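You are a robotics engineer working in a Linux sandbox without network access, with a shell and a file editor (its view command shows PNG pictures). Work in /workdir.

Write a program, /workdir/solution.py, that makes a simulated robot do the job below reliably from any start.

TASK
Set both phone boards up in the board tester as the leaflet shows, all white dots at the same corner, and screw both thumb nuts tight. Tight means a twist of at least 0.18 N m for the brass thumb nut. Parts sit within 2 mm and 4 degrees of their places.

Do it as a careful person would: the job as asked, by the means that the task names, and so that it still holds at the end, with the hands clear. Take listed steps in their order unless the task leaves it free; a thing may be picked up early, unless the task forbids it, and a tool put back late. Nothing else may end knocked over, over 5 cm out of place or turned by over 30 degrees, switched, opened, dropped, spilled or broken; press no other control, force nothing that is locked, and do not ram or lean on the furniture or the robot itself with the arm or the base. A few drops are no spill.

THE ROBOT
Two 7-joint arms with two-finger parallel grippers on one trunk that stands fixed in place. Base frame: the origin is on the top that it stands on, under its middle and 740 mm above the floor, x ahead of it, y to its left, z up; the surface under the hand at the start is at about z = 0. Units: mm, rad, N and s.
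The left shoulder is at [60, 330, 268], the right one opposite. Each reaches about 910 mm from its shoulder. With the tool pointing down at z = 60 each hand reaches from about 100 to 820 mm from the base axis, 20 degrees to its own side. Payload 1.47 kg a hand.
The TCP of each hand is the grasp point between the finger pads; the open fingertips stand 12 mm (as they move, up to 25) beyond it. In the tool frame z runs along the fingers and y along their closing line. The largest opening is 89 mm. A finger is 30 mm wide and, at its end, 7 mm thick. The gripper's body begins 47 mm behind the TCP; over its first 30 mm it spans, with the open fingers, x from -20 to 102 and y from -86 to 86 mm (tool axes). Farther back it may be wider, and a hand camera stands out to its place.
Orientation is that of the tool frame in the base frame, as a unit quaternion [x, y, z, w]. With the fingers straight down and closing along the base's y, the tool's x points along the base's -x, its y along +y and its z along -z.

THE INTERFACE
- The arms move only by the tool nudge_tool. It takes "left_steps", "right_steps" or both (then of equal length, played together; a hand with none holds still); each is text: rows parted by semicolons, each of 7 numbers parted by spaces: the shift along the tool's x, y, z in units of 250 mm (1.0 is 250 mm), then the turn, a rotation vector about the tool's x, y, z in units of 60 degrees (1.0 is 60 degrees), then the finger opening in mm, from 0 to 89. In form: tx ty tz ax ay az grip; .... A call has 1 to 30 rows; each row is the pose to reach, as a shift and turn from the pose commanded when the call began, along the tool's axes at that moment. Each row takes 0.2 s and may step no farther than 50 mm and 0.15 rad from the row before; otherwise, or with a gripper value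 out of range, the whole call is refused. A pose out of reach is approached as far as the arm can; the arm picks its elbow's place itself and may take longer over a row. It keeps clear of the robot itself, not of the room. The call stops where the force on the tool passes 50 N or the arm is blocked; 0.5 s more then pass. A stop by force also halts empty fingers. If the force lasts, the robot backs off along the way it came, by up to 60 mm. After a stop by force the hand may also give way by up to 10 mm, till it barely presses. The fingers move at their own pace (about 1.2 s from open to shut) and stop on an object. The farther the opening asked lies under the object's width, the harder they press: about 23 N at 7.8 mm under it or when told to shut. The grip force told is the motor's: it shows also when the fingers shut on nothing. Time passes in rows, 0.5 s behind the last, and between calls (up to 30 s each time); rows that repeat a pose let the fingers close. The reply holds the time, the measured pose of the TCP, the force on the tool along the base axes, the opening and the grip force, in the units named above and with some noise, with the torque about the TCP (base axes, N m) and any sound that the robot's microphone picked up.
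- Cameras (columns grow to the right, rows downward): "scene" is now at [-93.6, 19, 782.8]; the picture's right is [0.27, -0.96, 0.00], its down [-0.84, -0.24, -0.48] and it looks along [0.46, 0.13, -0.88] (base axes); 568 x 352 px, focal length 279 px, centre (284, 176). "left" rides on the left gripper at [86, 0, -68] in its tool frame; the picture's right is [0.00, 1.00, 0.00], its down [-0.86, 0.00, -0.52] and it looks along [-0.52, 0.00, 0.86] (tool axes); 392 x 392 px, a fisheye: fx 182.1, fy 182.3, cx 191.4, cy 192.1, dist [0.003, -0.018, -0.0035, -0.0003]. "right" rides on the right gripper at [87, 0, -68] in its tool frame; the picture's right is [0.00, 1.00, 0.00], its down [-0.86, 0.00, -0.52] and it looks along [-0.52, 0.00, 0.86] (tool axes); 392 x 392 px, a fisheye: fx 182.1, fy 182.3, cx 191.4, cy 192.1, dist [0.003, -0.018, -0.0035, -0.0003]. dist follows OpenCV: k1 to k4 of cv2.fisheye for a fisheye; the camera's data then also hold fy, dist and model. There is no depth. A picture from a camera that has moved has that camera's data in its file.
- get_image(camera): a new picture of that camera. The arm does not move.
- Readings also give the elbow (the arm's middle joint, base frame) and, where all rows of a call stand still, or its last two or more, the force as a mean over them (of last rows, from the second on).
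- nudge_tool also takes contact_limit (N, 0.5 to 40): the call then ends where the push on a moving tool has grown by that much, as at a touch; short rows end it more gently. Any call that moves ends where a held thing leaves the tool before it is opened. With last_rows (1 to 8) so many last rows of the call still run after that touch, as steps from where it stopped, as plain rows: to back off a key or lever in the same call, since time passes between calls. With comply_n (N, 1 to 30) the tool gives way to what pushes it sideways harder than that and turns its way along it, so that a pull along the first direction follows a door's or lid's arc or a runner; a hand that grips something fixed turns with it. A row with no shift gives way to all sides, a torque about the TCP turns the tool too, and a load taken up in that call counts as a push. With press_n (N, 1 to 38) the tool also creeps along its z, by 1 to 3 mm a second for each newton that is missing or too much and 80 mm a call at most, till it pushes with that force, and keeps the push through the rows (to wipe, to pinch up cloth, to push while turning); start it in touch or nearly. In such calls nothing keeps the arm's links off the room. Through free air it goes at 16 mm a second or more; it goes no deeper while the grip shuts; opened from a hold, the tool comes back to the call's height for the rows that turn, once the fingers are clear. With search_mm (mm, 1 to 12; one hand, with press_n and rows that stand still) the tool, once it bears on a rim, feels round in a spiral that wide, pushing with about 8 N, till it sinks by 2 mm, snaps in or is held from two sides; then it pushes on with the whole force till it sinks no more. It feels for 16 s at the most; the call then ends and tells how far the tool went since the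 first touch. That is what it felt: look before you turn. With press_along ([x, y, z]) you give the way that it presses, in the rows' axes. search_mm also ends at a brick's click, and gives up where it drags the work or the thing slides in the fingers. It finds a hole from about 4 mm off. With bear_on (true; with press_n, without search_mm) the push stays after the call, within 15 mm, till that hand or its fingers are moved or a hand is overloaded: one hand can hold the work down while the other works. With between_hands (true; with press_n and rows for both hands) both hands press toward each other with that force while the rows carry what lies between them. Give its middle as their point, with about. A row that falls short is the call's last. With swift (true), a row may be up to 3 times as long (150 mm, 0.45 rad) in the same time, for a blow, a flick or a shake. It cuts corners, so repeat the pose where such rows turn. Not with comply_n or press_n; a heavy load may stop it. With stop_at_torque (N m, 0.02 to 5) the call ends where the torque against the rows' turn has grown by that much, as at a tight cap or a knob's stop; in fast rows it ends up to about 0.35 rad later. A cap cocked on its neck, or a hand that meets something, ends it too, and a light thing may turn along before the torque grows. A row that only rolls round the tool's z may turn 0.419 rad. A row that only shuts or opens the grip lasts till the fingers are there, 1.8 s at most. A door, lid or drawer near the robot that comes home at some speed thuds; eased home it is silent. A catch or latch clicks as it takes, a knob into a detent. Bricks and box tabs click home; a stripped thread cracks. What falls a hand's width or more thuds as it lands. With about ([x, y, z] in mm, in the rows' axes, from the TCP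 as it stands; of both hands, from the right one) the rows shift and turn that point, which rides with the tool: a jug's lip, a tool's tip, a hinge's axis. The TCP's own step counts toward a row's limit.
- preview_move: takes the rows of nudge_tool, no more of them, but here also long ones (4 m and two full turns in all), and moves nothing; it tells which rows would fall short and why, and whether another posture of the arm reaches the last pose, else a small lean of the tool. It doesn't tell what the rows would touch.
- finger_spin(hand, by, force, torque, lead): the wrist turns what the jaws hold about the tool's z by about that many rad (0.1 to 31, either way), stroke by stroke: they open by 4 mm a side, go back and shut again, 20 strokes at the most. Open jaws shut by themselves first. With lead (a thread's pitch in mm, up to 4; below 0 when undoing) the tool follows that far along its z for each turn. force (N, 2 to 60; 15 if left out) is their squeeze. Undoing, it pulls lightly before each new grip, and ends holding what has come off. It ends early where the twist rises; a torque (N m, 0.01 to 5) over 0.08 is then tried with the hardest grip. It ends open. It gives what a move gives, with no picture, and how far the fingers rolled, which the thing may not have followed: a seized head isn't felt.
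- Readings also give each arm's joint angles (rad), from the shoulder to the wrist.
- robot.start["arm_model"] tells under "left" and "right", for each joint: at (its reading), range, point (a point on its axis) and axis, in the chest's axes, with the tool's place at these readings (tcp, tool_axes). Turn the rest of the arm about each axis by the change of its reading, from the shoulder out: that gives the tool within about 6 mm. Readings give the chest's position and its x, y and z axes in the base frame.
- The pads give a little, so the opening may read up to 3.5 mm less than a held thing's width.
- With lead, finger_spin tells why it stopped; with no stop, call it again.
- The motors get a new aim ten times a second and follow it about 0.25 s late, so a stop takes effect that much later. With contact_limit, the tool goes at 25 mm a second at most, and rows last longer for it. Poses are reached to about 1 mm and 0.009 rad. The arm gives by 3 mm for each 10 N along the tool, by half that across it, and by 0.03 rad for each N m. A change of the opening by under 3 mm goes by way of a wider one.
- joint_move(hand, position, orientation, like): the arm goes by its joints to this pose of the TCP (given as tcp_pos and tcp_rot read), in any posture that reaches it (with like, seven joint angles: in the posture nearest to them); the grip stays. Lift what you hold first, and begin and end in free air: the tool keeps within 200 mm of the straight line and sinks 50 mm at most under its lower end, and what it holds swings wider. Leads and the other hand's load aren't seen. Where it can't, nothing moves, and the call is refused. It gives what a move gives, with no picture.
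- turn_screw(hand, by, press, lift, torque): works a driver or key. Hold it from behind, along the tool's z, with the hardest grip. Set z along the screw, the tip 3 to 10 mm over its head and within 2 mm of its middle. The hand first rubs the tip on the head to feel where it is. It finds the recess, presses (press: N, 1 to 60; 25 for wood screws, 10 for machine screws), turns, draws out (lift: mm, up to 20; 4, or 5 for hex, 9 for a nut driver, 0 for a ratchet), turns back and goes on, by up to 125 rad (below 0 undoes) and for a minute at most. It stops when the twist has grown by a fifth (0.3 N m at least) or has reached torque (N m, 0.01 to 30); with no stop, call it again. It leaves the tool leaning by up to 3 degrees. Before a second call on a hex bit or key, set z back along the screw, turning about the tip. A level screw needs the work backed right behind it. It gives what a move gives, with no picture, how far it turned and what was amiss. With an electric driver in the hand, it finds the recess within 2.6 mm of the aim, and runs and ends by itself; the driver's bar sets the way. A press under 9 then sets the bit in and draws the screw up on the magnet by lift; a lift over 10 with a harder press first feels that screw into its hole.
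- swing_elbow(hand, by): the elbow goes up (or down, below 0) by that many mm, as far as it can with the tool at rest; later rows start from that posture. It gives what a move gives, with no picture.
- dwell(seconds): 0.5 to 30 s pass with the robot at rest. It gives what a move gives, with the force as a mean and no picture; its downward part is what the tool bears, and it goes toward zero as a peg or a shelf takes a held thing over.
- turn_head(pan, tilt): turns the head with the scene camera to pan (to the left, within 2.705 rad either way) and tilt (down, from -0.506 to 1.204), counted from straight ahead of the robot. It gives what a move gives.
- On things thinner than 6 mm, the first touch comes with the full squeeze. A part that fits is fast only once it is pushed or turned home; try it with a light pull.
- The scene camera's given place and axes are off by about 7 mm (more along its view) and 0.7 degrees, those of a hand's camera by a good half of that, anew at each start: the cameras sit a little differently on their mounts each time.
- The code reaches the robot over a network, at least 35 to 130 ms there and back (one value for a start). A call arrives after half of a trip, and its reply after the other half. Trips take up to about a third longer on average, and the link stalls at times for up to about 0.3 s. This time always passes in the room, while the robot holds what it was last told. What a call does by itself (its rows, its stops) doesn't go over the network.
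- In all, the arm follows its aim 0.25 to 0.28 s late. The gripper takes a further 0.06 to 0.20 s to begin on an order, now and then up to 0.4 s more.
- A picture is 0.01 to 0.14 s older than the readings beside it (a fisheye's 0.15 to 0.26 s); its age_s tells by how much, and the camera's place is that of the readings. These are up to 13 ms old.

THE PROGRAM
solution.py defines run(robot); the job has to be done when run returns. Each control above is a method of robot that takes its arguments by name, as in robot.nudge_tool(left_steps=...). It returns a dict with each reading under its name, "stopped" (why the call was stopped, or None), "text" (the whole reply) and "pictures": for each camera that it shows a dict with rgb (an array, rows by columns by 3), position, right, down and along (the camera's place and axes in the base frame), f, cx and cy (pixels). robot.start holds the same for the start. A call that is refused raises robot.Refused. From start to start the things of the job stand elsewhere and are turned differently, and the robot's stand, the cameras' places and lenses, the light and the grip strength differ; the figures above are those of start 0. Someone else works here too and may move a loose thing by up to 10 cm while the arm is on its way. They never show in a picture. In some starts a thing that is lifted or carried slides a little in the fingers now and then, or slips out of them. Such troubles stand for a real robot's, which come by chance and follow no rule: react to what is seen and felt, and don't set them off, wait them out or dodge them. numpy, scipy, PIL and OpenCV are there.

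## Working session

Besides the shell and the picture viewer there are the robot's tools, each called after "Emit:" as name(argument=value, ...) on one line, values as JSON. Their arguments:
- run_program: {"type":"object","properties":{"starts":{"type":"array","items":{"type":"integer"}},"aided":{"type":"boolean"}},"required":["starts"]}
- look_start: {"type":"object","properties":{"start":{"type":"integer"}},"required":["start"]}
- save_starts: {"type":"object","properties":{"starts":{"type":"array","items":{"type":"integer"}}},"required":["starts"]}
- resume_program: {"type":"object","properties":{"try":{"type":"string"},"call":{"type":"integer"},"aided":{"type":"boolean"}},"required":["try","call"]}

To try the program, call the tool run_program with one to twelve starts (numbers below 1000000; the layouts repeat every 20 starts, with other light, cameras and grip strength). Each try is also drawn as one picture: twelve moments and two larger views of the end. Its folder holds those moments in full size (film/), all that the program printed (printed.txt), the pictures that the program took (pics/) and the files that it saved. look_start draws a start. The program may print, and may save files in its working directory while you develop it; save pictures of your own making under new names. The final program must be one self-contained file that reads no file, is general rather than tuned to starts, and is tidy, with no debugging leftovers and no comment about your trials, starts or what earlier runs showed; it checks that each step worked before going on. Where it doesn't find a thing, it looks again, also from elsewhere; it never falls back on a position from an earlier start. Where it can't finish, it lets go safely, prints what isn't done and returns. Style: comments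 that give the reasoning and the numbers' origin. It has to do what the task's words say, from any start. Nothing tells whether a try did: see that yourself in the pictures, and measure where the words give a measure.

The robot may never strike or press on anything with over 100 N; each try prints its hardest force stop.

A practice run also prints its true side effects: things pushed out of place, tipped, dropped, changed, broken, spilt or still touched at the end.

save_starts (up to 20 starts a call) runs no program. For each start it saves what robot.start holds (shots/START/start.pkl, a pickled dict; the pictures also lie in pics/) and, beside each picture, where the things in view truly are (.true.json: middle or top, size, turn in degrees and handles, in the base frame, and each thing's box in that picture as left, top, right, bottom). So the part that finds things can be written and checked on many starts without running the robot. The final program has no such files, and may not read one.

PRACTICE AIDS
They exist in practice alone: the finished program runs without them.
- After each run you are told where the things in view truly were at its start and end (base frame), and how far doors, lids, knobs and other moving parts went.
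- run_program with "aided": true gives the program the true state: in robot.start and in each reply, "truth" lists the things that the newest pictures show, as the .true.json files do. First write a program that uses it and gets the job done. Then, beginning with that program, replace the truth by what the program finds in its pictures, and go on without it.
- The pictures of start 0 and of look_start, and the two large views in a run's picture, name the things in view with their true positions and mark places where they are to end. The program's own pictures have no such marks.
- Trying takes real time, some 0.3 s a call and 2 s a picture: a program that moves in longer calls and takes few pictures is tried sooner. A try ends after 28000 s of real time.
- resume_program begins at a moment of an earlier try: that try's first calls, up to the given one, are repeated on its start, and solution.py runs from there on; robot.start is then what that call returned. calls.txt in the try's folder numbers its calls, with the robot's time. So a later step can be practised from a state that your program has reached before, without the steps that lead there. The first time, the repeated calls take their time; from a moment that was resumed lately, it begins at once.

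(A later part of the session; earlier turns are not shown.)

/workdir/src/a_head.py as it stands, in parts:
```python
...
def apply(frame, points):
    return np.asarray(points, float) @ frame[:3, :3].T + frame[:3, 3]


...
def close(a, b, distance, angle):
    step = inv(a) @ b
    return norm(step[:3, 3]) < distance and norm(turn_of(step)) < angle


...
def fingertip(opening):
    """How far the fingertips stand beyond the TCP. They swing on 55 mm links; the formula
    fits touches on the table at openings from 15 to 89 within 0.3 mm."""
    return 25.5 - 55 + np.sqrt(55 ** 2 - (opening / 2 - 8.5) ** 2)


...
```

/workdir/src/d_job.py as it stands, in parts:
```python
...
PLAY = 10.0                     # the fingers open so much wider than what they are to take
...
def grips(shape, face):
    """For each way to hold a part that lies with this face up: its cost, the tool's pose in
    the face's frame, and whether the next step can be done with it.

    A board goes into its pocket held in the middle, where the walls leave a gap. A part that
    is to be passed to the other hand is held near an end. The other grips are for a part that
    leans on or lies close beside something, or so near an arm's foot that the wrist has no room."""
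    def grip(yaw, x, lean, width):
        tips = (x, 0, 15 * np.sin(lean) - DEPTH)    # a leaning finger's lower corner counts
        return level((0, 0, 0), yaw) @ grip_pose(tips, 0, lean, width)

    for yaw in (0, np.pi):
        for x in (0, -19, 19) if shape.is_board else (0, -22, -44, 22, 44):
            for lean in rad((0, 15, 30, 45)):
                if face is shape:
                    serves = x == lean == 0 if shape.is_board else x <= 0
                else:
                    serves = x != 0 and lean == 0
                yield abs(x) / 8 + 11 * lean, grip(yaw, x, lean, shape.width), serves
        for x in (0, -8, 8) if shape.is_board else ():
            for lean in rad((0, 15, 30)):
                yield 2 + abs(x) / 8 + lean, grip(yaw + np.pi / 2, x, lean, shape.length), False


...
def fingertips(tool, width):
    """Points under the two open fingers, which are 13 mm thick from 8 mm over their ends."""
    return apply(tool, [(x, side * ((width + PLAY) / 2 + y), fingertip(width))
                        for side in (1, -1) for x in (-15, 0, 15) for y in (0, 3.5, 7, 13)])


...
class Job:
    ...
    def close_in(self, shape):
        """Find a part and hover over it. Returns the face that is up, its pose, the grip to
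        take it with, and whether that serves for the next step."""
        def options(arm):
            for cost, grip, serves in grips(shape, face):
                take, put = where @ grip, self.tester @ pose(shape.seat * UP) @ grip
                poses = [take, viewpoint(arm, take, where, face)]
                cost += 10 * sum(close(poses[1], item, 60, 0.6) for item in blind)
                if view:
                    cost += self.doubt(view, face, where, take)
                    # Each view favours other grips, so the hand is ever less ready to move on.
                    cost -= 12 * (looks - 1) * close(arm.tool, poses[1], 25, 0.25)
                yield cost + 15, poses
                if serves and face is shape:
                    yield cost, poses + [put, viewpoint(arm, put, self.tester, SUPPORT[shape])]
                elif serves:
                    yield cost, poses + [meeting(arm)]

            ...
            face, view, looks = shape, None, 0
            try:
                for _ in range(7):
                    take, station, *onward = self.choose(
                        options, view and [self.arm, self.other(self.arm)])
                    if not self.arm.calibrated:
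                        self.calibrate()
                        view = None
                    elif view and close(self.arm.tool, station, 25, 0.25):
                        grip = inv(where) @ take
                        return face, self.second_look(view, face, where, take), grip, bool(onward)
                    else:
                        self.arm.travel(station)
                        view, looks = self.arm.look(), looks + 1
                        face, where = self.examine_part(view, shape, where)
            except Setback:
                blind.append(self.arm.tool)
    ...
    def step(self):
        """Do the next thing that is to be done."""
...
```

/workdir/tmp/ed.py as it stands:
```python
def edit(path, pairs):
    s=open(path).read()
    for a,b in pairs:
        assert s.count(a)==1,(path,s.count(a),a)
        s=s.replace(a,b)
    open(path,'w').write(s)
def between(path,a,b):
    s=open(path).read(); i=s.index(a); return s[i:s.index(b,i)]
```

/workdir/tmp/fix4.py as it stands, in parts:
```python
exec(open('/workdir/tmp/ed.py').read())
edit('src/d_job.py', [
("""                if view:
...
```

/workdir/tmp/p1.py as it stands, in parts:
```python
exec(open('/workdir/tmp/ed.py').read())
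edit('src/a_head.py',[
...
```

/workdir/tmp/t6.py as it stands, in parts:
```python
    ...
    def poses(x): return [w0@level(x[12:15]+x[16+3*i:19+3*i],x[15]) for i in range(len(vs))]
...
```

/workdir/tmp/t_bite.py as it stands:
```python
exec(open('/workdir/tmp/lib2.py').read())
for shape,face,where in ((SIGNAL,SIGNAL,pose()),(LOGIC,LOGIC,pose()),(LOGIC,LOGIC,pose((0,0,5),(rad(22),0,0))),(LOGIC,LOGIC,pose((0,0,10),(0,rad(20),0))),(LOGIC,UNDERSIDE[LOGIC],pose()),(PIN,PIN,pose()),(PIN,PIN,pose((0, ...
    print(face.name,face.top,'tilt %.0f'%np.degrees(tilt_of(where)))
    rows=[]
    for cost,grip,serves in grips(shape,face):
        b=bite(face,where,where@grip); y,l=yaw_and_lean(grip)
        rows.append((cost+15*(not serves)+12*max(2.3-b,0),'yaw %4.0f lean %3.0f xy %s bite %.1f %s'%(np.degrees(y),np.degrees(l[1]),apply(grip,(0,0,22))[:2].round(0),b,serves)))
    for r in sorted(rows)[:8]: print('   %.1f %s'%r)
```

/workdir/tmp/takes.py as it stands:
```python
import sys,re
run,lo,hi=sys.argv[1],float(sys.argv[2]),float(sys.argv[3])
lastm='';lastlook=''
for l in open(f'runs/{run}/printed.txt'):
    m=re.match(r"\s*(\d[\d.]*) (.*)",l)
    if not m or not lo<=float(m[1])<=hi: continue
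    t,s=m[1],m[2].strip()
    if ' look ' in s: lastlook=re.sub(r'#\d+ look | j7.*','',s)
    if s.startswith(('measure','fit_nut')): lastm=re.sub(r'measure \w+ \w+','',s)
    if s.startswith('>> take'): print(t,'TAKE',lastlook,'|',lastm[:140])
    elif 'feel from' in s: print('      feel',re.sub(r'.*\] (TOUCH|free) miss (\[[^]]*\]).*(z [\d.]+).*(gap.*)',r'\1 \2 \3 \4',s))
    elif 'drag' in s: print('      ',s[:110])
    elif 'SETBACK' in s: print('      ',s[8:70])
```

```bash
cd /workdir && python3 - <<'EOF'
exec(open('/workdir/tmp/ed.py').read())
P='src/d_job.py'
edit(P,[
('''    return apply(tool, [(x, side * ((width + PLAY) / 2 + y), fingertip(width))
                        for side in (1, -1) for x in (-15, 0, 15) for y in (0, 3.5, 7, 13)])
''','''    return apply(tool, [(x, side * ((width + PLAY) / 2 + y), fingertip(width) - back)
                        for side in (1, -1) for x in (-15, 0, 15)
                        for y, back in ((0, 0), (3.5, 0), (7, 0), (13, 8))])
'''),
('''        take it with, and whether that serves for the next step."""
        def options(arm):
''','''        take it with, and whether that serves for the next step. Each view may favour another
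        grip, so with each look the hand is less ready to move on."""
        def is_at(arm, station):
            ease = max(looks / 2, 1)
            return close(arm.tool, station, 25 * ease, 0.25 * ease)

        def options(arm):
'''),
('''                    # Each view favours other grips, so the hand is ever less ready to move on.
                    cost -= 12 * (looks - 1) * close(arm.tool, poses[1], 25, 0.25)
''','''                    cost -= 12 * (looks - 1) * is_at(arm, poses[1])
'''),
('''elif view and close(self.arm.tool, station, 25, 0.25):''','''elif view and is_at(self.arm, station):'''),
('''    leans on or lies close beside something, or so near an arm's foot that the wrist has no room."""
''','''    leans, or lies close beside something, or so near an arm's foot that the wrist is cramped."""
'''),
])
EOF
awk 'length>100' src/[a-d]_*.py; python3 tmp/t_bite.py | grep -A3 "tilt 2[24]"; python3 tmp/takes.py 041_start205 130 960 | cut -c1-200
```

```text
logic board 1.2 tilt 22
   17.3 yaw  -90 lean  15 xy [-0. -0.] bite 4.0 False
   18.0 yaw   90 lean   0 xy [0. 8.] bite 4.1 False
   18.0 yaw  -90 lean   0 xy [0. 8.] bite 4.1 False
--
pin plate 6.0 tilt 24
   27.6 yaw    0 lean   0 xy [0. 0.] bite 0.0 True
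   27.6 yaw  180 lean   0 xy [-0. -0.] bite 0.0 True
   30.3 yaw    0 lean   0 xy [-22.   0.] bite 0.0 True
      feel free [-0.54 -0.13  0.43] z 36.1 gap 35.9
       let go on purpose
155.9 TAKE 18 left [439.8 2.7 99.8] yaw 55.3 lean [-19.8  11.6] |  [447.80 1.63 19.03] yaw -122.20 tilt 20.5 q 0.91 n 146 TRUE [448.0, 1.0] yaw -122.0 tilt 19 z [9.0, 31.0]
      feel free [-0.37 -0.37  1.73] z 38.2 gap 35.4
       the signal board is not in the hand as it should be
      feel TOUCH [ 0.61 -0.58 12.42] z 46.5 gap 24.8
194.8 TAKE 21 left [441.2 4.8 99.1] yaw -65.2 lean [0.2 0.2] |  [463.60 -43.09 16.82] yaw 112.62 tilt 0.0 q 0.97 n 100 TRUE [464.0, -44.0] yaw 113.0 tilt 0 z [17.0, 20.0]
      feel free [-0.42  1.01 -0.17] z 35.5 gap 36.4
      feel TOUCH [ 1.32 -0.35  1.08] z 51.4 gap 25.9
      feel TOUCH [-0.54 -0.78  3.16] z 53.7 gap 3.6
259.9 TAKE 26 left [488.9 192.8 99.7] yaw 85.1 lean [0.  0.2] |  [493.91 228.73 16.88] yaw -95.04 tilt 0.0 q 0.96 n 109 TRUE [494.0, 228.0] yaw -95.0 tilt 0 z [17.0, 26.0]
      feel free [-0.11  0.27 -1.  ] z 32.3 gap 53.8
       let go on purpose
      feel TOUCH [0.27 0.18 3.36] z 53.9 gap 3.6
326.3 TAKE 34 left [403.6 147.1 100.0] yaw 18.0 lean [-10.1  -4.6] |  [405.04 142.58 18.75] yaw -162.18 tilt 10.9 q 0.87 n 190 TRUE [405.0, 143.0] yaw -162.0 tilt 12 z [9.0, 37.0]
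      feel TOUCH [-0.16 -1.13  9.38] z 44.1 gap 54.0
       the fingers did not close on the pin plate
347.1 TAKE 36 left [398.6 152.7 100.3] yaw 10.5 lean [-8.1 -1.9] |  [398.98 150.35 15.98] yaw -169.72 tilt 8.7 q 0.89 n 193 TRUE [399.0, 151.0] yaw -169.0 tilt 10 z [9.0, 31.0]
      feel TOUCH [ 0.22 -0.53 12.03] z 44.1 gap 54.2
       the fingers met something on the way to the pin plate
374.0 TAKE 39 left [443.4 161.4 100.1] yaw -169.7 lean [9.5 2.3] |  [398.91 150.30 15.74] yaw -169.66 tilt 10.2 q 0.93 n 211 TRUE [399.0, 151.0] yaw -169.0 tilt 10 z [9.0, 31.0]
      feel TOUCH [ 0.37 -0.13  8.61] z 49.8 gap 18.6
       #431   drag {'stride': 3.0, 'force': 4} went [ 9.8 50.3 -2.9] F [-0.7, -1.0, -0.1] None
       the pin plate had to be slid clear
408.3 TAKE 42 left [403.8 164.1 99.1] yaw 7.9 lean [11.8 17.9] |  [409.67 168.00 8.37] yaw -171.02 tilt 13.8 q 0.91 n 208 TRUE [410.0, 167.0] yaw -171.0 tilt 13 z [0.0, 24.0]
      feel TOUCH [0.35 0.74 8.38] z 35.2 gap 53.6
      feel TOUCH [ 0.4 -0.9 30.9] z 86.5 gap 44.1
      feel TOUCH [ 0.2 -0.4  4.8] z 60.4 gap 44.1
454.3 TAKE 46 left [373.5 -19.8 100.1] yaw -67.6 lean [0.1 0.1] |  [394.04 -71.56 17.26] yaw -64.58 tilt 0.0 q 1.00 n 107 TRUE [394.0, -72.0] yaw -64.0 tilt 0 z [17.0, 20.0]
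      feel free [-0.23 -0.59 -0.37] z 35.3 gap 35.8
       let go on purpose
491.3 TAKE 49 left [370.4 -18.0 100.4] yaw 22.1 lean [5.6 4.8] |  [421.26 3.64 -0.36] yaw -156.06 tilt 0.0 q 0.91 n 97 TRUE [421.0, 3.0] yaw -156.0 tilt 0 z [0.0, 3.0]
      feel TOUCH [-1.8  -1.52 24.83] z 43.5 gap 35.8
       the fingers met something on the way to the logic board
512.2 TAKE 51 left [393.6 72.8 98.9] yaw -66.8 lean [-0.1  0.2] |  [420.98 3.09 -0.28] yaw -156.47 tilt 0.0 q 0.94 n 101 TRUE [421.0, 3.0] yaw -156.0 tilt 0 z [0.0, 3.0]
      feel TOUCH [ 6.12  1.89 22.57] z 34.7 gap 72.8
       the fingers met something on the way to the logic board
532.5 TAKE 52 left [369.6 -17.5 100.0] yaw 23.3 lean [-0.2  0.2] |  [421.12 3.10 -1.11] yaw -157.09 tilt 0.0 q 0.83 n 89 TRUE [421.0, 3.0] yaw -156.0 tilt 0 z [0.0, 3.0]
      feel TOUCH [-0.73  0.56  5.09] z 27.8 gap 3.0
       #595   drag {'stride': 3.0, 'force': 4} went [-71.2  -0.9  -0.3] F [1.2, 0.2, 2.9] None
       the logic board had to be slid clear
560.5 TAKE 54 left [317.4 -26.6 98.6] yaw 23.1 lean [ 0. -0.] |  [370.21 -5.16 -0.67] yaw -156.75 tilt 0.0 q 0.96 n 103 TRUE [370.0, -5.0] yaw -157.0 tilt 0 z [0.0, 3.0]
      feel TOUCH [ 0.31 -0.37  7.03] z 25.7 gap 36.3
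       the fingers did not close on the logic board
587.1 TAKE 56 left [343.3 61.2 99.0] yaw -66.5 lean [-0.2  0.5] |  [371.52 -7.32 -1.58] yaw -156.70 tilt 0.0 q 0.97 n 104 TRUE [372.0, -7.0] yaw -157.0 tilt 0 z [0.0, 3.0]
      feel TOUCH [0.56 0.53 5.97] z 18.1 gap 71.8
       the fingers did not close on the logic board
613.0 TAKE 57 left [320.5 -28.6 100.4] yaw 23.1 lean [-0.2  0.1] |  [372.84 -7.28 -0.58] yaw -156.99 tilt 0.0 q 0.94 n 101 TRUE [373.0, -7.0] yaw -157.0 tilt 0 z [0.0, 3.0]
      feel TOUCH [ 0.16 -0.54  5.09] z 27.8 gap 4.2
       #682   drag {'stride': 3.0, 'force': 4} went [-51.    0.   -0.4] F [0.6, 0.7, 5.4] None
       the logic board had to be slid clear
639.4 TAKE 59 left [285.1 -35.7 97.7] yaw 22.7 lean [-0.4 -0.1] |  [336.63 -14.24 -0.64] yaw -157.20 tilt 0.0 q 1.00 n 107 TRUE [337.0, -14.0] yaw -157.0 tilt 0 z [0.0, 3.0]
      feel TOUCH [ 1.31 -1.08  6.03] z 24.7 gap 35.5
      feel TOUCH [ 0.65 -0.04  6.52] z 66.5 gap 17.7
       the logic board met something over its pocket
      feel TOUCH [-0.18  0.22  6.66] z 66.2 gap 4.4
       #758   drag {'stride': 0.5, 'force': 3} went [ 4.2 15.3 -1.2] F [0.2, -0.7, 2.9] None
      feel TOUCH [ 0.16 -0.71  3.36] z 62.9 gap 3.2
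      feel TOUCH [ 0.5  -0.41  3.46] z 63.0 gap 3.5
763.6 TAKE 71 left [324.7 217.7 99.9] yaw 87.9 lean [ 0.1 -0.1] |  [325.08 253.19 16.49] yaw -91.71 tilt 0.0 q 0.95 n 126 TRUE [325.0, 253.0] yaw -91.0 tilt 0 z [17.0, 25.0]
      feel free [ 0.01 -0.19 -0.07] z 33.9 gap 49.7
       let go on purpose
      feel TOUCH [ 0.28 -0.7   3.46] z 63.0 gap 3.1
818.7 TAKE 78 left [290.6 159.6 99.5] yaw -3.1 lean [-0.2  0. ] |  [328.97 156.40 -0.40] yaw 176.88 tilt 0.0 q 0.83 n 110 TRUE [329.0, 156.0] yaw 177.0 tilt 0 z [0.0, 8.0]
      feel TOUCH [-0.39 -0.6  14.73] z 31.7 gap 50.2
       the fingers met something on the way to the pressure plate
835.4 TAKE 79 left [291.1 158.7 99.1] yaw -3.1 lean [-0.2  0.1] |  [329.21 156.63 -0.74] yaw 176.90 tilt 0.0 q 0.85 n 112 TRUE [329.0, 156.0] yaw 177.0 tilt 0 z [0.0, 8.0]
      feel TOUCH [ 1.03  0.76 14.73] z 31.7 gap 49.6
       the fingers met something on the way to the pressure plate
856.7 TAKE 81 left [272.0 161.0 100.3] yaw -3.0 lean [-0.3 30. ] |  [329.08 156.64 -0.62] yaw 177.04 tilt 0.0 q 0.94 n 124 TRUE [329.0, 156.0] yaw 177.0 tilt 0 z [0.0, 8.0]
      feel TOUCH [-0.93 -0.24  6.52] z 33.0 gap 13.7
       #989   drag {'stride': 3.0, 'force': 4} went [-68.    3.1   0.1] F [2.3, 0.7, 6.0] None
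       the pressure plate had to be slid clear
885.8 TAKE 83 left [229.9 159.2 98.6] yaw -3.2 lean [-0.1  0. ] |  [267.94 157.58 -0.14] yaw 177.06 tilt 0.0 q 0.89 n 118 TRUE [268.0, 157.0] yaw 177.0 tilt 0 z [0.0, 8.0]
      feel TOUCH [ 0.63 -0.51  6.13] z 23.1 gap 49.7
      feel TOUCH [ 1.4  -1.3  10.54] z 69.9 gap 40.2
939.9 TAKE 88 left [537.9 -53.5 89.5] yaw -177.1 lean [0.2 0.3] | fit_nut [526.26 -58.04 10.39] yaw 9.09 tilt 84.9 axis [0.95 0.31 0.09] misfit 0.0158 TRUE [533.0, -56.0] yaw 108.0 tilt 90 z [-3.0, 29
      feel free [ 0.83  1.2  -0.24] z 28.9 gap 35.5
```

```bash
cd /workdir; ls; cat build.sh; wc -l src/*; ls tries 2>/dev/null | tail -20; cat tmp/s2.sh
```

```text
__pycache__
body.py
build.sh
lib0.py
pics
runs
shots
solution.py
src
start0
tmp
#!/bin/sh
# ./build.sh [dev [experiment.py]]
cd /workdir
cat src/a_head.py src/b_vision.py src/c_arm.py src/d_job.py > solution.py
[ "$1" = dev ] && cat src/dev.py >> solution.py
[ -n "$2" ] && cat "$2" >> solution.py
python3 -m py_compile solution.py && echo built
   256 src/a_head.py
   456 src/b_vision.py
   250 src/c_arm.py
  1002 src/d_job.py
   135 src/dev.py
  2099 total
#!/bin/sh
# troubles only
for d in runs/$1*; do echo "== $d"; grep -E "SETBACK|END|Traceback|Error|Not finished|Both boards|Trying again: (no loose|the .* was not found)|>> (survey|put_back|hand_over|slide_clear)|LET GO|<< press_home False|joint_move|SLIDE.* -?[1-9][0-9]*\.[0-9]+\] " $d/printed.txt | sed -E 's/\{.hand.: //; s/stopped in row.*\): //; s/; the commanded.*//' | cut -c1-${2:-120}; done
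```

```bash
cd /workdir; cat src/a_head.py; cat tmp/e35.py
```

```text
"""Set both phone boards up in the board tester and screw its two thumb nuts tight.

The leaflet's order is: black locating plate, green signal board, orange pin plate, blue
logic board, red pressure plate, two brass nuts. All white dots lie at one corner and the
boards' narrow tabs point away from it.

Things are found by colour in the hand cameras' pictures and then measured by fitting their
edges. Each part is looked at again just before it is taken, in the hand just before it is
set down, and in its place afterwards; a part that is not where it belongs is taken again.
What has slipped out of the fingers is searched for; a nut that has tipped over is stood up,
and a part that has landed upside down is turned over by passing it to the other hand.

Units are mm, rad and N. A pose is a 4 x 4 matrix in the base frame.
"""
from dataclasses import dataclass

import cv2
import numpy as np
from scipy.ndimage import gaussian_filter1d, map_coordinates
from scipy.optimize import least_squares
from scipy.spatial.transform import Rotation

UP = np.array([0.0, 0.0, 1.0])
inv = np.linalg.inv
norm = np.linalg.norm
rad = np.radians


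class Setback(Exception):
    """A step did not work out; a fresh look and another attempt may mend it."""


class Missing(Exception):
    """A thing was not found within reach, although the whole bench was searched."""


class Unfinished(Exception):
    """The job cannot go on."""


# ---------------------------------------------------------------------------- geometry

def wrap(angle):
    return (angle + np.pi) % (2 * np.pi) - np.pi


def pose(place=(0, 0, 0), turn=(0, 0, 0)):
    """The pose with this position and rotation vector."""
    result = np.eye(4)
    result[:3, :3] = Rotation.from_rotvec(np.array(turn, float)).as_matrix()
    result[:3, 3] = place
    return result


def level(place, yaw):
    return pose(place, (0, 0, yaw))


def shifted(frame, by):
    return pose(by) @ frame


def at_height(frame, z):
    return shifted(frame, (0, 0, z - frame[2, 3]))


def apply(frame, points):
    return np.asarray(points, float) @ frame[:3, :3].T + frame[:3, 3]


def turn_of(frame):
    return Rotation.from_matrix(frame[:3, :3]).as_rotvec()


def yaw_of(frame):
    return np.arctan2(frame[1, 0], frame[0, 0])


def tilt_of(frame):
    return np.arccos(np.clip(frame[2, 2], -1, 1))


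def apart(a, b):
    """The horizontal distance of two poses."""
    return norm(a[:2, 3] - b[:2, 3])


def close(a, b, distance, angle):
    step = inv(a) @ b
    return norm(step[:3, 3]) < distance and norm(turn_of(step)) < angle


def turn_between(a, b):
    """The shortest rotation vector that takes unit vector a to b."""
    axis = np.cross(a, b)
    if norm(axis) < 1e-9:
        return np.zeros(3) if a @ b > 0 else np.array([np.pi, 0, 0])
    return axis / norm(axis) * np.arctan2(norm(axis), a @ b)


FLIP = pose(turn=(np.pi, 0, 0))


def tool_pose(place, yaw, lean=(0, 0, 0)):
    """Fingers down, camera side toward yaw, then leant by a rotation vector in tool axes."""
    return level(place, yaw) @ FLIP @ pose(turn=lean)


def yaw_and_lean(tool):
    lean = turn_between(-UP, tool[:3, 2])
    upright = pose(turn=-lean) @ tool
    return yaw_of(upright), upright[:3, :3].T @ lean


# ---------------------------------------------------------------------------- the things
# A part's frame lies in the middle of its underside, z up, with the white dot toward
# (-x, -y). The sizes were measured in calibrated close-ups and by touch.

def box(x0, x1, y0, y1):
    return np.array([(x0, y0), (x1, y0), (x1, y1), (x0, y1)], float)


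def disc(x, y, radius, count=16):
    angle = np.arange(count) * 2 * np.pi / count
    return np.c_[x + radius * np.cos(angle), y + radius * np.sin(angle)]


def edge_points(polygon, top, depth, spacing, inset=0.0):
    """Rows of (x, y, z, outward normal x, y, depth of the side face below that edge)."""
    rows = []
    for a, b in zip(polygon, np.roll(polygon, -1, axis=0)):
        length = norm(b - a)
        way = (b - a) / length
        count = max(1, round((length - 2 * inset) / spacing))
        for s in inset + (np.arange(count) + 0.5) / count * (length - 2 * inset):
            rows.append([*(a + way * s), top, way[1], -way[0], depth])
    return np.array(rows)


def ring_points(x, y, radius, top, depth=0.0, count=10):
    normals = disc(0, 0, 1, count)
    return np.c_[normals * radius + (x, y), np.full(count, top), normals, np.full(count, depth)]


@dataclass(eq=False)
class Shape:
    name: str
    colour: str
    outline: np.ndarray     # counter-clockwise
    top: float              # height of the main upper face
    edges: np.ndarray       # see edge_points
    patches: list           # (colour, polygon) painted over the main colour
    seat: float = 0.0       # height of the underside in the finished stack
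    dot: tuple = None

    @property
    def is_board(self):
        return self.name.endswith("board")

    @property
    def width(self):
        return np.ptp(self.outline[:, 1])

    @property
    def length(self):
        return np.ptp(self.outline[:, 0])


POST_X = 48.0
POST_TOP = 58.0
THREAD_TOP = 52.0
BASE_TOP = 20.0
DOT_RADIUS = 3.5


def plate(name, colour, width, top, seat, patches=()):
    outline = box(-60, 60, -width / 2, width / 2)
    dot = (-54.2, 6 - width / 2)
    edges = [edge_points(outline, top, top, 3.5, inset=4), ring_points(*dot, DOT_RADIUS, top),
             ring_points(POST_X, 0, 3.4, top), ring_points(-POST_X, 0, 3.4, top)]
    edges += [edge_points(polygon, top, 0, 3.5, inset=1) for _, polygon in patches]
    return Shape(name, colour, outline, top, np.vstack(edges), list(patches), seat, dot)


def board(name, colour, seat, chips):
    """A 1.2 mm board with chips 1.5 high. These end only 1 mm from its long sides, where
    the two edges would blur into one, so those stretches are left out."""
    outline = np.array([(-31, -13), (31, -13), (31, 3), (19, 3), (19, 13), (-31, 13)], float)
    rim, edges, patches = edge_points(outline, 1.2, 1.2, 1.5, inset=1), [], []
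    for chip_colour, x0, x1 in chips:
        rim = rim[(rim[:, 0] < x0 - 1.5) | (rim[:, 0] > x1 + 1.5)]
        patches.append((chip_colour, box(x0, x1, -12, 12)))
        points = edge_points(patches[-1][1], 2.7, 1.5, 2, inset=1.5)
        edges.append(points[np.abs(points[:, 3]) > 0.5])
    return Shape(name, colour, outline, 1.2, np.vstack([rim, *edges]), patches, seat)


def underside(shape, colour, height):
    """The same part lying upside down, on its chips or on its pocket's walls."""
    outline = shape.outline[::-1] * (1, -1)
    windows = [patch for patch in shape.patches if patch[0] is None]
    edges = [edge_points(outline, height, shape.top, shape.width / 14, inset=shape.width / 12)]
    edges += [edge_points(polygon, height, 0, 3.5, inset=1) for _, polygon in windows]
    edges += [ring_points(x, 0, 3.4, height) for x in (-POST_X, POST_X) if shape.dot]
    return Shape(shape.name, colour, outline, height, np.vstack(edges), windows)


# The base's rounded rim shows as an edge 1 mm under its top.
BASE = Shape("tester base", "grey", box(-75, 75, -45, 45), BASE_TOP,
             np.vstack([edge_points(box(-74.85, 74.85, -44.85, 44.85), 19, 19, 4, inset=2),
                        ring_points(-66.8, -36.2, DOT_RADIUS, BASE_TOP)]),
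             [(None, box(-64, 64, -30, 30))], dot=(-66.8, -36.2))
LOCATING = plate("locating plate", "black", 52, 6.0, 20.0)
SIGNAL = board("signal board", "green", 26.0, [("grey", -22, -6.1), ("grey", 0.1, 12)])
PIN = plate("pin plate", "orange", 44, 6.0, 29.0)
LOGIC = board("logic board", "blue", 35.0, [("copper", -20, -8.1), ("black", -3, 11)])
PRESSURE = plate("pressure plate", "red", 40, 8.0, 38.0, [(None, box(-14, 14, -7, 7))])
STACK = [LOCATING, SIGNAL, PIN, LOGIC, PRESSURE]
CHIP_TOP = 2.7
WALL = 3.0      # the height of the walls round a board's pocket
UNDERSIDE = {shape: underside(shape, colour, height) for shape, colour, height in (
    (LOCATING, "black", 9.0), (SIGNAL, "bare green", CHIP_TOP), (PIN, "orange", 9.0),
    (LOGIC, "blue", CHIP_TOP), (PRESSURE, "red", 8.0))}

# The nut is a knurled head on a narrower hub. Its top face ends 0.6 mm short of the knurl.
NUT_RADIUS, NUT_HEIGHT, HUB_RADIUS, HUB_HEIGHT, BORE_RADIUS = 13.0, 15.0, 8.0, 6.0, 3.1
HEAD_HEIGHT, HEAD_MIDDLE = NUT_HEIGHT - HUB_HEIGHT, (HUB_HEIGHT + NUT_HEIGHT) / 2
NUT = Shape("thumb nut", "brass", disc(0, 0, NUT_RADIUS), NUT_HEIGHT,
            np.vstack([ring_points(0, 0, NUT_RADIUS - 0.6, NUT_HEIGHT, HEAD_HEIGHT, 40),
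                       ring_points(0, 0, BORE_RADIUS, NUT_HEIGHT, count=12)]),
            [(None, disc(0, 0, 4))], seat=46.0)
NUT_ON_HEAD = Shape(NUT.name, NUT.colour, NUT.outline, NUT_HEIGHT,
                    np.vstack([ring_points(0, 0, NUT_RADIUS - 0.6, HEAD_HEIGHT, HEAD_HEIGHT, 30),
                               ring_points(0, 0, HUB_RADIUS - 0.4, NUT_HEIGHT, HUB_HEIGHT, 30),
                               ring_points(0, 0, BORE_RADIUS, NUT_HEIGHT, count=12)]), NUT.patches)

# The leaflet is a sheet 420 wide that leans back by 1 in 2 up to a height of 265.
LEAFLET_HALF, LEAFLET_SLOPE, LEAFLET_TOP = 210.0, 0.5, 265.0


def fingertip(opening):
    """How far the fingertips stand beyond the TCP. They swing on 55 mm links; the formula
    fits touches on the table at openings from 15 to 89 within 0.3 mm."""
    return 25.5 - 55 + np.sqrt(55 ** 2 - (opening / 2 - 8.5) ** 2)


def finger_corners(opening, side):
    """Corners, in the tool frame, of a hull round one finger and its links."""
    tip, pad = fingertip(opening), opening / 2
    section = [(pad, tip), (pad + 8, tip), (pad + 14, tip - 35), (pad + 42, -47), (pad, -47)]
    return np.array([(x, side * y, z) for x in (-15, 15) for y, z in section])


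# Corners of the gripper's body with its camera.
BODY = np.array([(x, y, z) for x in (-38, 38) for y in (-65, 65) for z in (-47, -250)]
                + [(102, y, z) for y in (-25, 25) for z in (-47, -95)], float)

def experiment(robot):
    """Each thing is let go once on its way to the tester, to try the recovery."""
    job = Job(robot)
    rng = np.random.default_rng(int(abs(robot.start['left_tcp_pos'][0]) * 10))
    aim = Job.aim
    done = set()
    def drop_aim(self, place):
        key = (self.load.shape.name, len(self.started))
        if key not in done:
            done.add(key)
            arm = self.arm
            target = self.tester @ place @ inv(self.load.held)
            legs = arm.route(viewpoint(arm, target, self.tester, SUPPORT[self.load.shape]))
            if legs:
                rows = [item for leg in legs for item in line(*leg, stride=15)]
                want = rng.uniform(20, 130)
                far = [apart(item, self.tester) for item in rows]
                k = next((i for i, d in enumerate(far) if d < want), len(rows) - 1)
                arm.move(rows[:k + 1])
                log('LET GO on purpose', key, tdesc(arm.tool), 'tester', desc(self.tester))
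                arm.grip(arm.gap + 20)
                raise Setback('let go on purpose')
        return aim(self, place)
    Job.aim = drop_aim
    global SETBACKS
    SETBACKS = 60
    try:
        job.work()
        print('Both boards done')
    finally:
        job.stand_clear()
```

```bash
cd /workdir; cat src/c_arm.py; cat src/dev.py
```

```text
# ---------------------------------------------------------------------------- moving

OPEN = 89.0
HOVER = 100.0   # with the TCP this high, fingertips and load pass 10 mm over the posts
TOUCH = 4.0     # N; well over the force reading's noise, and harmless to a bare board
THREAD_PITCH = 1.0      # of the M6 posts
TIGHT = 0.3             # N m; the 0.18 asked for, with a wide margin
ENOUGH = 0.22           # N m; a weak grip (17 N) slips on the knurl at about 0.25
# Either arm's joint angles at its parking place with the elbow straight up, by the arm's model.
AT_REST = [-0.56, -0.68, 0.0, 2.36, 0.0, 1.45, -2.13]


def line(start, end, turn=None, stride=40.0, swing=0.12):
    """Tool poses from start to end, a stride and a swing apart at most. These stay a fifth
    under a row's limits. The yaw changes by turn, or else the short way round."""
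    (yaw, lean), (end_yaw, end_lean) = yaw_and_lean(start), yaw_and_lean(end)
    turn = wrap(end_yaw - yaw) if turn is None else turn
    shift = end[:3, 3] - start[:3, 3]
    count = int(max(norm(shift) / stride, np.hypot(turn, norm(end_lean - lean)) / swing)) + 1
    return [tool_pose(start[:3, 3] + shift * s, yaw + turn * s, lean + (end_lean - lean) * s)
            for s in np.arange(1, count + 1) / count]


class Arm:
    """One arm with its hand and camera. Every move starts from the measured pose."""

    def __init__(self, robot, side):
        self.robot, self.side = robot, side
        self.sign = 1 if side == "left" else -1
        self.shoulder = np.array([60.0, 330.0 * self.sign])
        self.reply = robot.start
        self.opening = OPEN
        self.mount = inv(self.tool) @ camera_pose(robot.start["pictures"][side])
        self.correction = np.eye(4)
        self.calibrated = False
        self.leaflet = None
        self.barred = []        # poses that it could not get down to
        self.stalled = False    # whether it has fallen short since it last made way

    def reading(self, name):
        return self.reply[f"{self.side}_{name}"]

    @property
    def tool(self):
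        turn = Rotation.from_quat(self.reading("tcp_rot")).as_rotvec()
        return pose(self.reading("tcp_pos"), turn)

    @property
    def gap(self):
        return self.reading("finger_gap")

    def view(self, picture):
        return View(picture, self.mount, self.correction, self.gap)

    def look(self):
        self.play([self.tool])      # a picture is up to 0.26 s old: let the arm come to rest
        return self.view(self.robot.get_image(camera=self.side)["pictures"][self.side])

    def rows(self, poses):
        """The poses as rows, their rotation vectors running on past half a circle."""
        rows, turn = [], np.zeros(3)
        for item in poses:
            step = inv(self.tool) @ item
            short = turn_of(step)
            around = short * (1 - 2 * np.pi / (norm(short) + 1e-9))
            turn = around if norm(turn) > 2 and short @ turn < 0 else short
            values = (*step[:3, 3] / 250, *turn / rad(60), self.opening)
            rows.append(" ".join(f"{value:.6f}" for value in values))
        return {f"{self.side}_steps": ";".join(rows)}

    def play(self, poses, **options):
        """Run through the poses; returns why the robot stopped early, or None. Twenty rows
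        a call keep each call's turn under half a circle."""
        for first in range(0, len(poses), 20):
            batch = poses[first:first + 20]
            self.reply = self.robot.nudge_tool(**self.rows(batch), **options)
            if self.reply["stopped"]:
                return self.reply["stopped"]
            if not close(self.tool, batch[-1], 9, 0.028):
                self.stalled = True
                return "it fell short"
        return None

    def move(self, poses):
        reason = self.play(poses)
        if reason:
            raise Setback(f"the {self.side} arm stopped: {reason}")

    def grip(self, opening):
        self.opening = float(np.clip(opening, 0, OPEN))
        self.play([self.tool])

    def holds(self, width):
        """The pads give, so the opening may read up to 3.5 mm under the thing's width."""
        return -4.5 < self.gap - width < 2.5 and self.reading("finger_force") > 5

    def rise(self, z=HOVER):
        """Straight up. A call also ends where something leaves the fingers, so it is repeated."""
        for _ in range(3):
            if self.tool[2, 3] < z - 3:
                self.play(line(self.tool, at_height(self.tool, z), stride=15.0))
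        if self.tool[2, 3] < z - 10:
            raise Setback(f"the {self.side} hand does not come up")

    def feel(self, end, limit=TOUCH):
        """Creep to a pose and tell whether something was touched. At 1.5 mm a row the stop's
        delay of 0.25 s adds 2 mm, which the arm's give turns into 6 N."""
        return bool(self.play(line(self.tool, end, stride=1.5), contact_limit=limit))

    def steer(self, end):
        """One step toward a pose. The joints stick and then jump by almost a millimetre, so
        it takes out only part of the sideways miss, and none of a small one."""
        shift = end[:3, 3] - self.tool[:3, 3]
        turn = turn_of(end @ inv(self.tool))
        shift[:2] *= 0.6 if norm(shift[:2]) > 0.3 else 0
        turn *= 0.6 * (np.abs(turn) > 0.004)
        aim = pose(self.tool[:3, 3] + shift, turn) @ pose(turn=turn_of(self.tool))
        return self.play(line(self.tool, aim, stride=2.0), contact_limit=2 * TOUCH)

    def reaches(self, poses):
        return "every row is in reach" in self.robot.preview_move(**self.rows(poses))["text"]

    def move_joints(self, end, like):
        """Go to a pose in the posture nearest to these joint angles. The tool may sink by
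        50 mm on the way."""
        self.reply = self.robot.joint_move(
            hand=self.side, position=end[:3, 3].tolist(), like=like,
            orientation=Rotation.from_rotvec(turn_of(end)).as_quat().tolist())

    def make_way(self, end):
        """Make sure that the arm can get down to a pose. Near its own foot it folds up and
        the elbow has to swing out sideways; to the inner side (third joint over 0) it meets
        the trunk, and only a move by the joints brings it across. The preview may miss that."""
        here, angles = self.tool, list(self.reading("joint angles"))
        inward = norm(here[:2, 3] - self.shoulder) < 260 and angles[2] > 0
        if inward and (self.stalled or not self.reaches(line(here, end, stride=20))):
            self.stalled = False
            angles[2] = angles[4] = -1.0
            self.rise(here[2, 3] + 50)
            self.move_joints(self.tool, angles)
            self.move(line(self.tool, here, stride=15))
        if not self.reaches(line(self.tool, end, stride=20)):
            self.barred.append(end)
            raise Setback(f"the {self.side} arm cannot get down there")

    def approach(self, end, over=0.0, fall=9.0):
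        """Come down till so far over a pose, or till something is met; the last steps are of
        3 mm, since joints that keep moving one way jump least."""
        self.make_way(end)
        end = shifted(end, over * UP)
        if not self.play(line(self.tool, shifted(end, fall * UP), stride=5.0), contact_limit=TOUCH):
            for height in np.arange(fall - 3, -1, -3):
                if self.steer(shifted(end, height * UP)):
                    break

    def settle(self, end, within):
        """Get within so many mm of a pose, as far as a few more steps can."""
        for _ in range(6):
            if close(self.tool, end, within, 0.012) or self.steer(end):
                break

    def press(self, search=0):
        """Press down lightly, for 2 s or till feeling round so many mm has found a hole."""
        rows = self.rows([self.tool] * (2 if search else 10))
        down = (self.tool[:3, :3].T @ -UP).tolist()
        self.reply = self.robot.nudge_tool(**rows, press_n=8, press_along=down,
                                           **({"search_mm": search} if search else {}))

    def drag(self, end, stride, force):
        """Slide what lies under the fingertips along: they grip it better than the ground does."""
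        end = at_height(end, self.tool[2, 3])
        self.play([self.tool] * 3 + line(self.tool, end, stride=stride) + [end], press_n=force)

    def spin(self, by, torque):
        """Turn the nut between the fingers, for a minute at most, and tell whether the twist
        rose to this torque."""
        self.reply = self.robot.finger_spin(hand=self.side, by=by, torque=torque,
                                            lead=THREAD_PITCH * np.sign(by))
        self.opening = self.gap
        return "rose to the torque" in self.reply["text"]

    def clearance(self, tool, opening=OPEN):
        """The room between the hand and the leaflet, which is too light to be felt."""
        hand = np.vstack([BODY, finger_corners(opening, 1), finger_corners(opening, -1)])
        x, y, z = apply(inv(self.leaflet) @ tool, hand).T
        in_front = (LEAFLET_SLOPE * z - x).min() / np.hypot(1, LEAFLET_SLOPE)
        # Its ends are found less well than its foot: 30 mm are added there.
        return max(in_front, y.min() - LEAFLET_HALF - 30, -y.max() - LEAFLET_HALF - 30,
                   z.min() - LEAFLET_TOP)

    def lift_elbow(self):
        """The elbow sinks as the wrist is turned to and fro, from 560 till near 370 the
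        shoulder is at the end of its range; it does not come up again by itself."""
        if self.reading("elbow")[2] < 440 and abs(self.twist(self.tool)) < 2:
            self.reply = self.robot.swing_elbow(hand=self.side, by=120)

    def bearing(self, tool):
        return np.arctan2(*(tool[:2, 3] - self.shoulder)[::-1])

    def twist(self, tool):
        """About what the last joint reads at this pose; it ends at 175 degrees either way."""
        return wrap(yaw_and_lean(tool)[0] - self.bearing(tool))

    def route(self, end):
        """Up, across and down to a pose, high enough to clear the leaflet and turning the way
        that the wrist allows. Returns the legs as (from, to, turn), or None if out of reach."""
        start = self.tool
        short = wrap(yaw_and_lean(end)[0] - yaw_and_lean(start)[0])
        wrist = (self.sign * self.reading("joint angles")[6]
                 - wrap(self.bearing(end) - self.bearing(start)))
        for turn in sorted((short, short - 2 * np.pi * np.sign(short)),
                           key=lambda turn: abs(wrist + turn)):
            if abs(wrist + turn) > rad(240):    # more than the elbow could make up for
                continue
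            for z in np.arange(HOVER, 330, 20):
                up, over = (at_height(item, max(z, item[2, 3])) for item in (start, end))
                if all(self.clearance(item) > 20 for item in line(up, over, turn)):
                    break
            legs = [(start, up, None), (up, over, turn), (over, end, None)]
            if self.reaches([item for leg in legs for item in line(*leg, stride=150, swing=0.6)]):
                return legs
        return None

    def travel(self, end):
        legs = self.route(end)
        if legs is None:
            raise Setback(f"the {self.side} arm cannot get there")
        self.move([item for leg in legs for item in line(*leg, stride=30)])

    @property
    def wound(self):
        """Passing through a straight shoulder or wrist can leave the third or the fifth joint
        half a turn round, and much of the bench is then out of reach."""
        return np.abs(self.reading("joint angles"))[[2, 4]].max() > 2.2

    def park(self):
        """Go out of the other arm's way, and unwind there, well over the leaflet's top."""
        rest = tool_pose((300, 480 * self.sign, LEAFLET_TOP + 55), -np.pi / 2 * self.sign)
        if self.wound or apart(self.tool, rest) > 30:
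            if self.route(rest):
                self.travel(rest)
            else:
                self.rise(rest[2, 3])
                self.play(line(self.tool, rest))
            contorted = np.abs(np.subtract(self.reading("joint angles"), AT_REST)).max() > 1.3
            if contorted or apart(self.tool, rest) > 30:
                self.move_joints(rest, AT_REST)
            if self.wound or apart(self.tool, rest) > 30:
                raise Setback(f"the {self.side} arm does not get out of the way")

# ---- dev hooks
import pickle, time, os, traceback
np.set_printoptions(precision=2, suppress=True, linewidth=170)
DEV = dict(n=0, truth={}, t=0.0, t0=time.time(), robot=None)
def desc(T): return '[%.2f %.2f %.2f] yaw %.2f tilt %.1f' % (*T[:3, 3], np.degrees(yaw_of(T)), np.degrees(tilt_of(T)))
def tdesc(T):
    y, l = yaw_and_lean(T)
    return '[%.1f %.1f %.1f] yaw %.1f lean %s' % (*T[:3, 3], np.degrees(y), np.degrees(l[:2]).round(1))
def log(*a): print('%6.1f' % DEV['t'], *a, flush=True)
class Spy:
    def __init__(s, r): s.r = r; s.start = r.start; s.Refused = r.Refused; s.calls = 0
    def __getattr__(s, name):
        f = getattr(s.r, name)
        def g(**kw):
            rep = f(**kw); s.calls += 1
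            DEV['t'] = rep.get('t', DEV['t'])
            if name == 'get_image' and rep.get('truth'): DEV['truth'] = rep['truth']
            if name == 'swing_elbow':
                h = kw['hand']; log('#%d' % s.calls, 'ELBOW', rep[h + '_elbow'], rep[h + '_tcp_pos'], rep[h + '_joint angles'], rep['stopped'])
            elif name in ('finger_spin', 'joint_move'):
                log('#%d' % s.calls, name, kw, '\n      ' + ' | '.join(l for l in rep['text'].split('\n') if not l.startswith(('chest', 'head', 'right' if kw['hand'] == 'left' else 'left'))))
            elif name == 'nudge_tool':
                extra = [l for l in rep['text'].split('\n') if not l.startswith(('chest', 'head', 'right', 'left', 't:', 'stops so far'))]
                if extra and not (len(extra) == 1 and 'changed by as much' in extra[0]): log('#%d' % s.calls, 'TEXT', extra)
            elif name == 'preview_move' and 'every row' not in rep['text']:
                log('   preview:', rep['text'][:230].replace('\n', ' '))
            return rep
        return g
_look = Arm.look
def look(self):
    v = _look(self); DEV['n'] += 1; v.n = DEV['n']
    pickle.dump(dict(pic=v.lens, mount=self.mount, correction=self.correction, gap=self.gap, truth=DEV['truth']), open('v_%03d.pkl' % v.n, 'wb'))
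    log('#%d' % self.robot.calls, 'look', v.n, self.side, tdesc(v.tool), 'j7 %.0f' % np.degrees(self.reading('joint angles')[6]), 'elbow z %.0f' % self.reading('elbow')[2], 'WOUND' if self.wound else '')
    return v
Arm.look = look
_feel = Arm.feel
def feel(self, end, *a, **k):
    start = self.tool; r = _feel(self, end, *a, **k)
    log('#%d' % self.robot.calls, '  feel from', start[:3, 3] - end[:3, 3], 'TOUCH' if r else 'free', 'miss', self.tool[:3, 3] - end[:3, 3], 'rot', np.degrees(turn_of(self.tool @ inv(end))), 'z %.1f' % self.tool[2, 3], 'F', self.reading('wrist_force'), 'gap', self.gap)
    return r
Arm.feel = feel
_approach = Arm.approach
def approach(self, end, over=0.0, **k):
    c = self.robot.calls; _approach(self, end, over, **k); end = shifted(end, over * UP)
    log('#%d' % self.robot.calls, '  approach in %d calls' % (self.robot.calls - c), 'miss', self.tool[:3, 3] - end[:3, 3], 'rot', np.degrees(turn_of(self.tool @ inv(end))))
Arm.approach = approach
_grip = Arm.grip
def grip(self, o):
    _grip(self, o); log('  grip %.1f' % o, 'gap', self.gap, 'force', self.reading('finger_force'), 'F', self.reading('wrist_force'), 'z %.1f' % self.tool[2, 3])
Arm.grip = grip
def truth_of(shape, near):
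    c = [t for t in DEV['truth'] or [] if shape.name in t['name']]
    if not c: return ''
    t = min(c, key=lambda t: norm(np.array(t['centre'][:2]) - near[:2, 3]))
    return 'TRUE %s yaw %s tilt %s z %s' % (t['centre'][:2], t['yaw'], t['tilt'], t['foot_top_z'])
_depth = [0]
def logged(name):
    f = globals()[name]
    def g(*a, **k):
        _depth[0] += 1
        try: r = f(*a, **k)
        finally: _depth[0] -= 1
        if _depth[0] == 0:
            sh = a[1] if isinstance(a[1], Shape) else NUT
            if isinstance(r, Fit):
                log('  ', name, sh.name + ('(u)' if sh in (*UNDERSIDE.values(), NUT_ON_HEAD) else ''), desc(r.where), 'q %.2f n %d' % (r.quality, r.count), truth_of(sh, r.where), ('corr %s %s' % (r.correction[:3, 3], np.degrees(turn_of(r.correction)))) if k.get('calibrate') else '')
            elif name == 'spot':
                log('  ', name, sh.name, ['%.2f %s' % (sc, w[:2, 3]) for sc, w in r])
            elif name == 'fit_nut':
                log('  ', name, desc(r[0]), 'axis', r[0][:3, 2], 'misfit %.4f' % r[1], truth_of(NUT, r[0]))
        return r
    globals()[name] = g
for _n in ('fit_edges', 'measure', 'spot', 'fit_nut', 'measure_held'):
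    if _n in globals(): logged(_n)
_press = Arm.press
def press(self, search=0):
    s = self.tool; _press(self, search); log('#%d' % self.robot.calls, '  press', search, 'went', self.tool[:3, 3] - s[:3, 3], 'F', self.reading('wrist_force'))
Arm.press = press
_settle = Arm.settle
def settle(self, end, *a):
    c = self.robot.calls; _settle(self, end, *a)
    log('  settle in %d calls' % (self.robot.calls - c), 'miss', self.tool[:3, 3] - end[:3, 3])
Arm.settle = settle
def _wrap_load(name):
    f = getattr(Load, name)
    def g(self, view):
        h = self.held; r = f(self, view); T = view.tool @ self.held
        if name == 'follow': log('SLIDE', self.shape.name, desc(inv(h) @ self.held), 'q %.2f' % r.quality)
        log('  ', name, 'held says', desc(T), 'bias', (self.seen[:3, 3] - self.held[:3, 3]), truth_of(self.shape, T)); return r
    setattr(Load, name, g)
_wrap_load('note'); _wrap_load('follow')
_inspect = Job.inspect
_best_fit = best_fit
def best_fit(view, shape, starts, spread):
    _depth[0] += 1; f = _best_fit(view, shape, starts, spread); _depth[0] -= 1
    if _depth[0] == 0: log('   best_fit', shape.name, desc(f.where), 'q %.2f' % f.quality)
    return f
def inspect(self, shape):
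    view, stack = _inspect(self, shape); seat = stack @ pose(shape.seat * UP)
    if shape is not NUT:
        _depth[0] += 1; f = fit_edges([view], shape, seat, FLAT if shape.is_board else ANY_HEIGHT); _depth[0] -= 1
        log('OFF', shape.name, desc(inv(seat) @ f.where), 'q %.2f' % f.quality, 'dot %.2f' % dot_contrast(view, shape, f.where) if shape.dot else '', truth_of(shape, seat))
    return view, stack
Job.inspect = inspect
def traced(name):
    f = getattr(Job, name)
    def g(self, *a, **k):
        log('>>', name, *[x.name if isinstance(x, Shape) else x if np.ndim(x) == 0 and not isinstance(x, (View, list, Arm)) else '' for x in a if not isinstance(x, list)])
        r = f(self, *a, **k)
        if name in ('press_home', 'sits', 'fetch_nut'): log('<<', name, r)
        if name == 'inspect_nut': log('<< nut height %.2f' % r[0], truth_of(NUT, r[1]))
        return r
    setattr(Job, name, g)
for _n in ('survey', 'calibrate', 'take', 'put_back', 'hand_over', 'second_look', 'recover', 'press_home', 'sits', 'fetch_nut', 'put_nut', 'inspect_nut', 'reach_for_nut'): traced(_n)
_setback = Setback.__init__
def setback(self, *a): _setback(self, *a); log('SETBACK', *a)
Setback.__init__ = setback
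_run = run
def run(robot):
    spy = Spy(robot)
    try: (experiment if 'experiment' in globals() else _run)(spy)
    except Exception: print(traceback.format_exc())
    log('END real %.0f s, calls %d, looks %d' % (time.time() - DEV['t0'], spy.calls, DEV['n']))
    print((' ' * 399 + '.') * 7)
traced('slide_clear')
_drag = Arm.drag
def drag(self, end, **k):
    s = self.tool; _drag(self, end, **k); log('#%d' % self.robot.calls, '  drag', k, 'went', self.tool[:3, 3] - s[:3, 3], 'F', self.reading('wrist_force'), self.reply['stopped'])
Arm.drag = drag
_park = Arm.park
def park(self):
    c = self.robot.calls; _park(self)
    if self.robot.calls > c: log('PARKED', self.side, self.reading('joint angles'))
Arm.park = park
```

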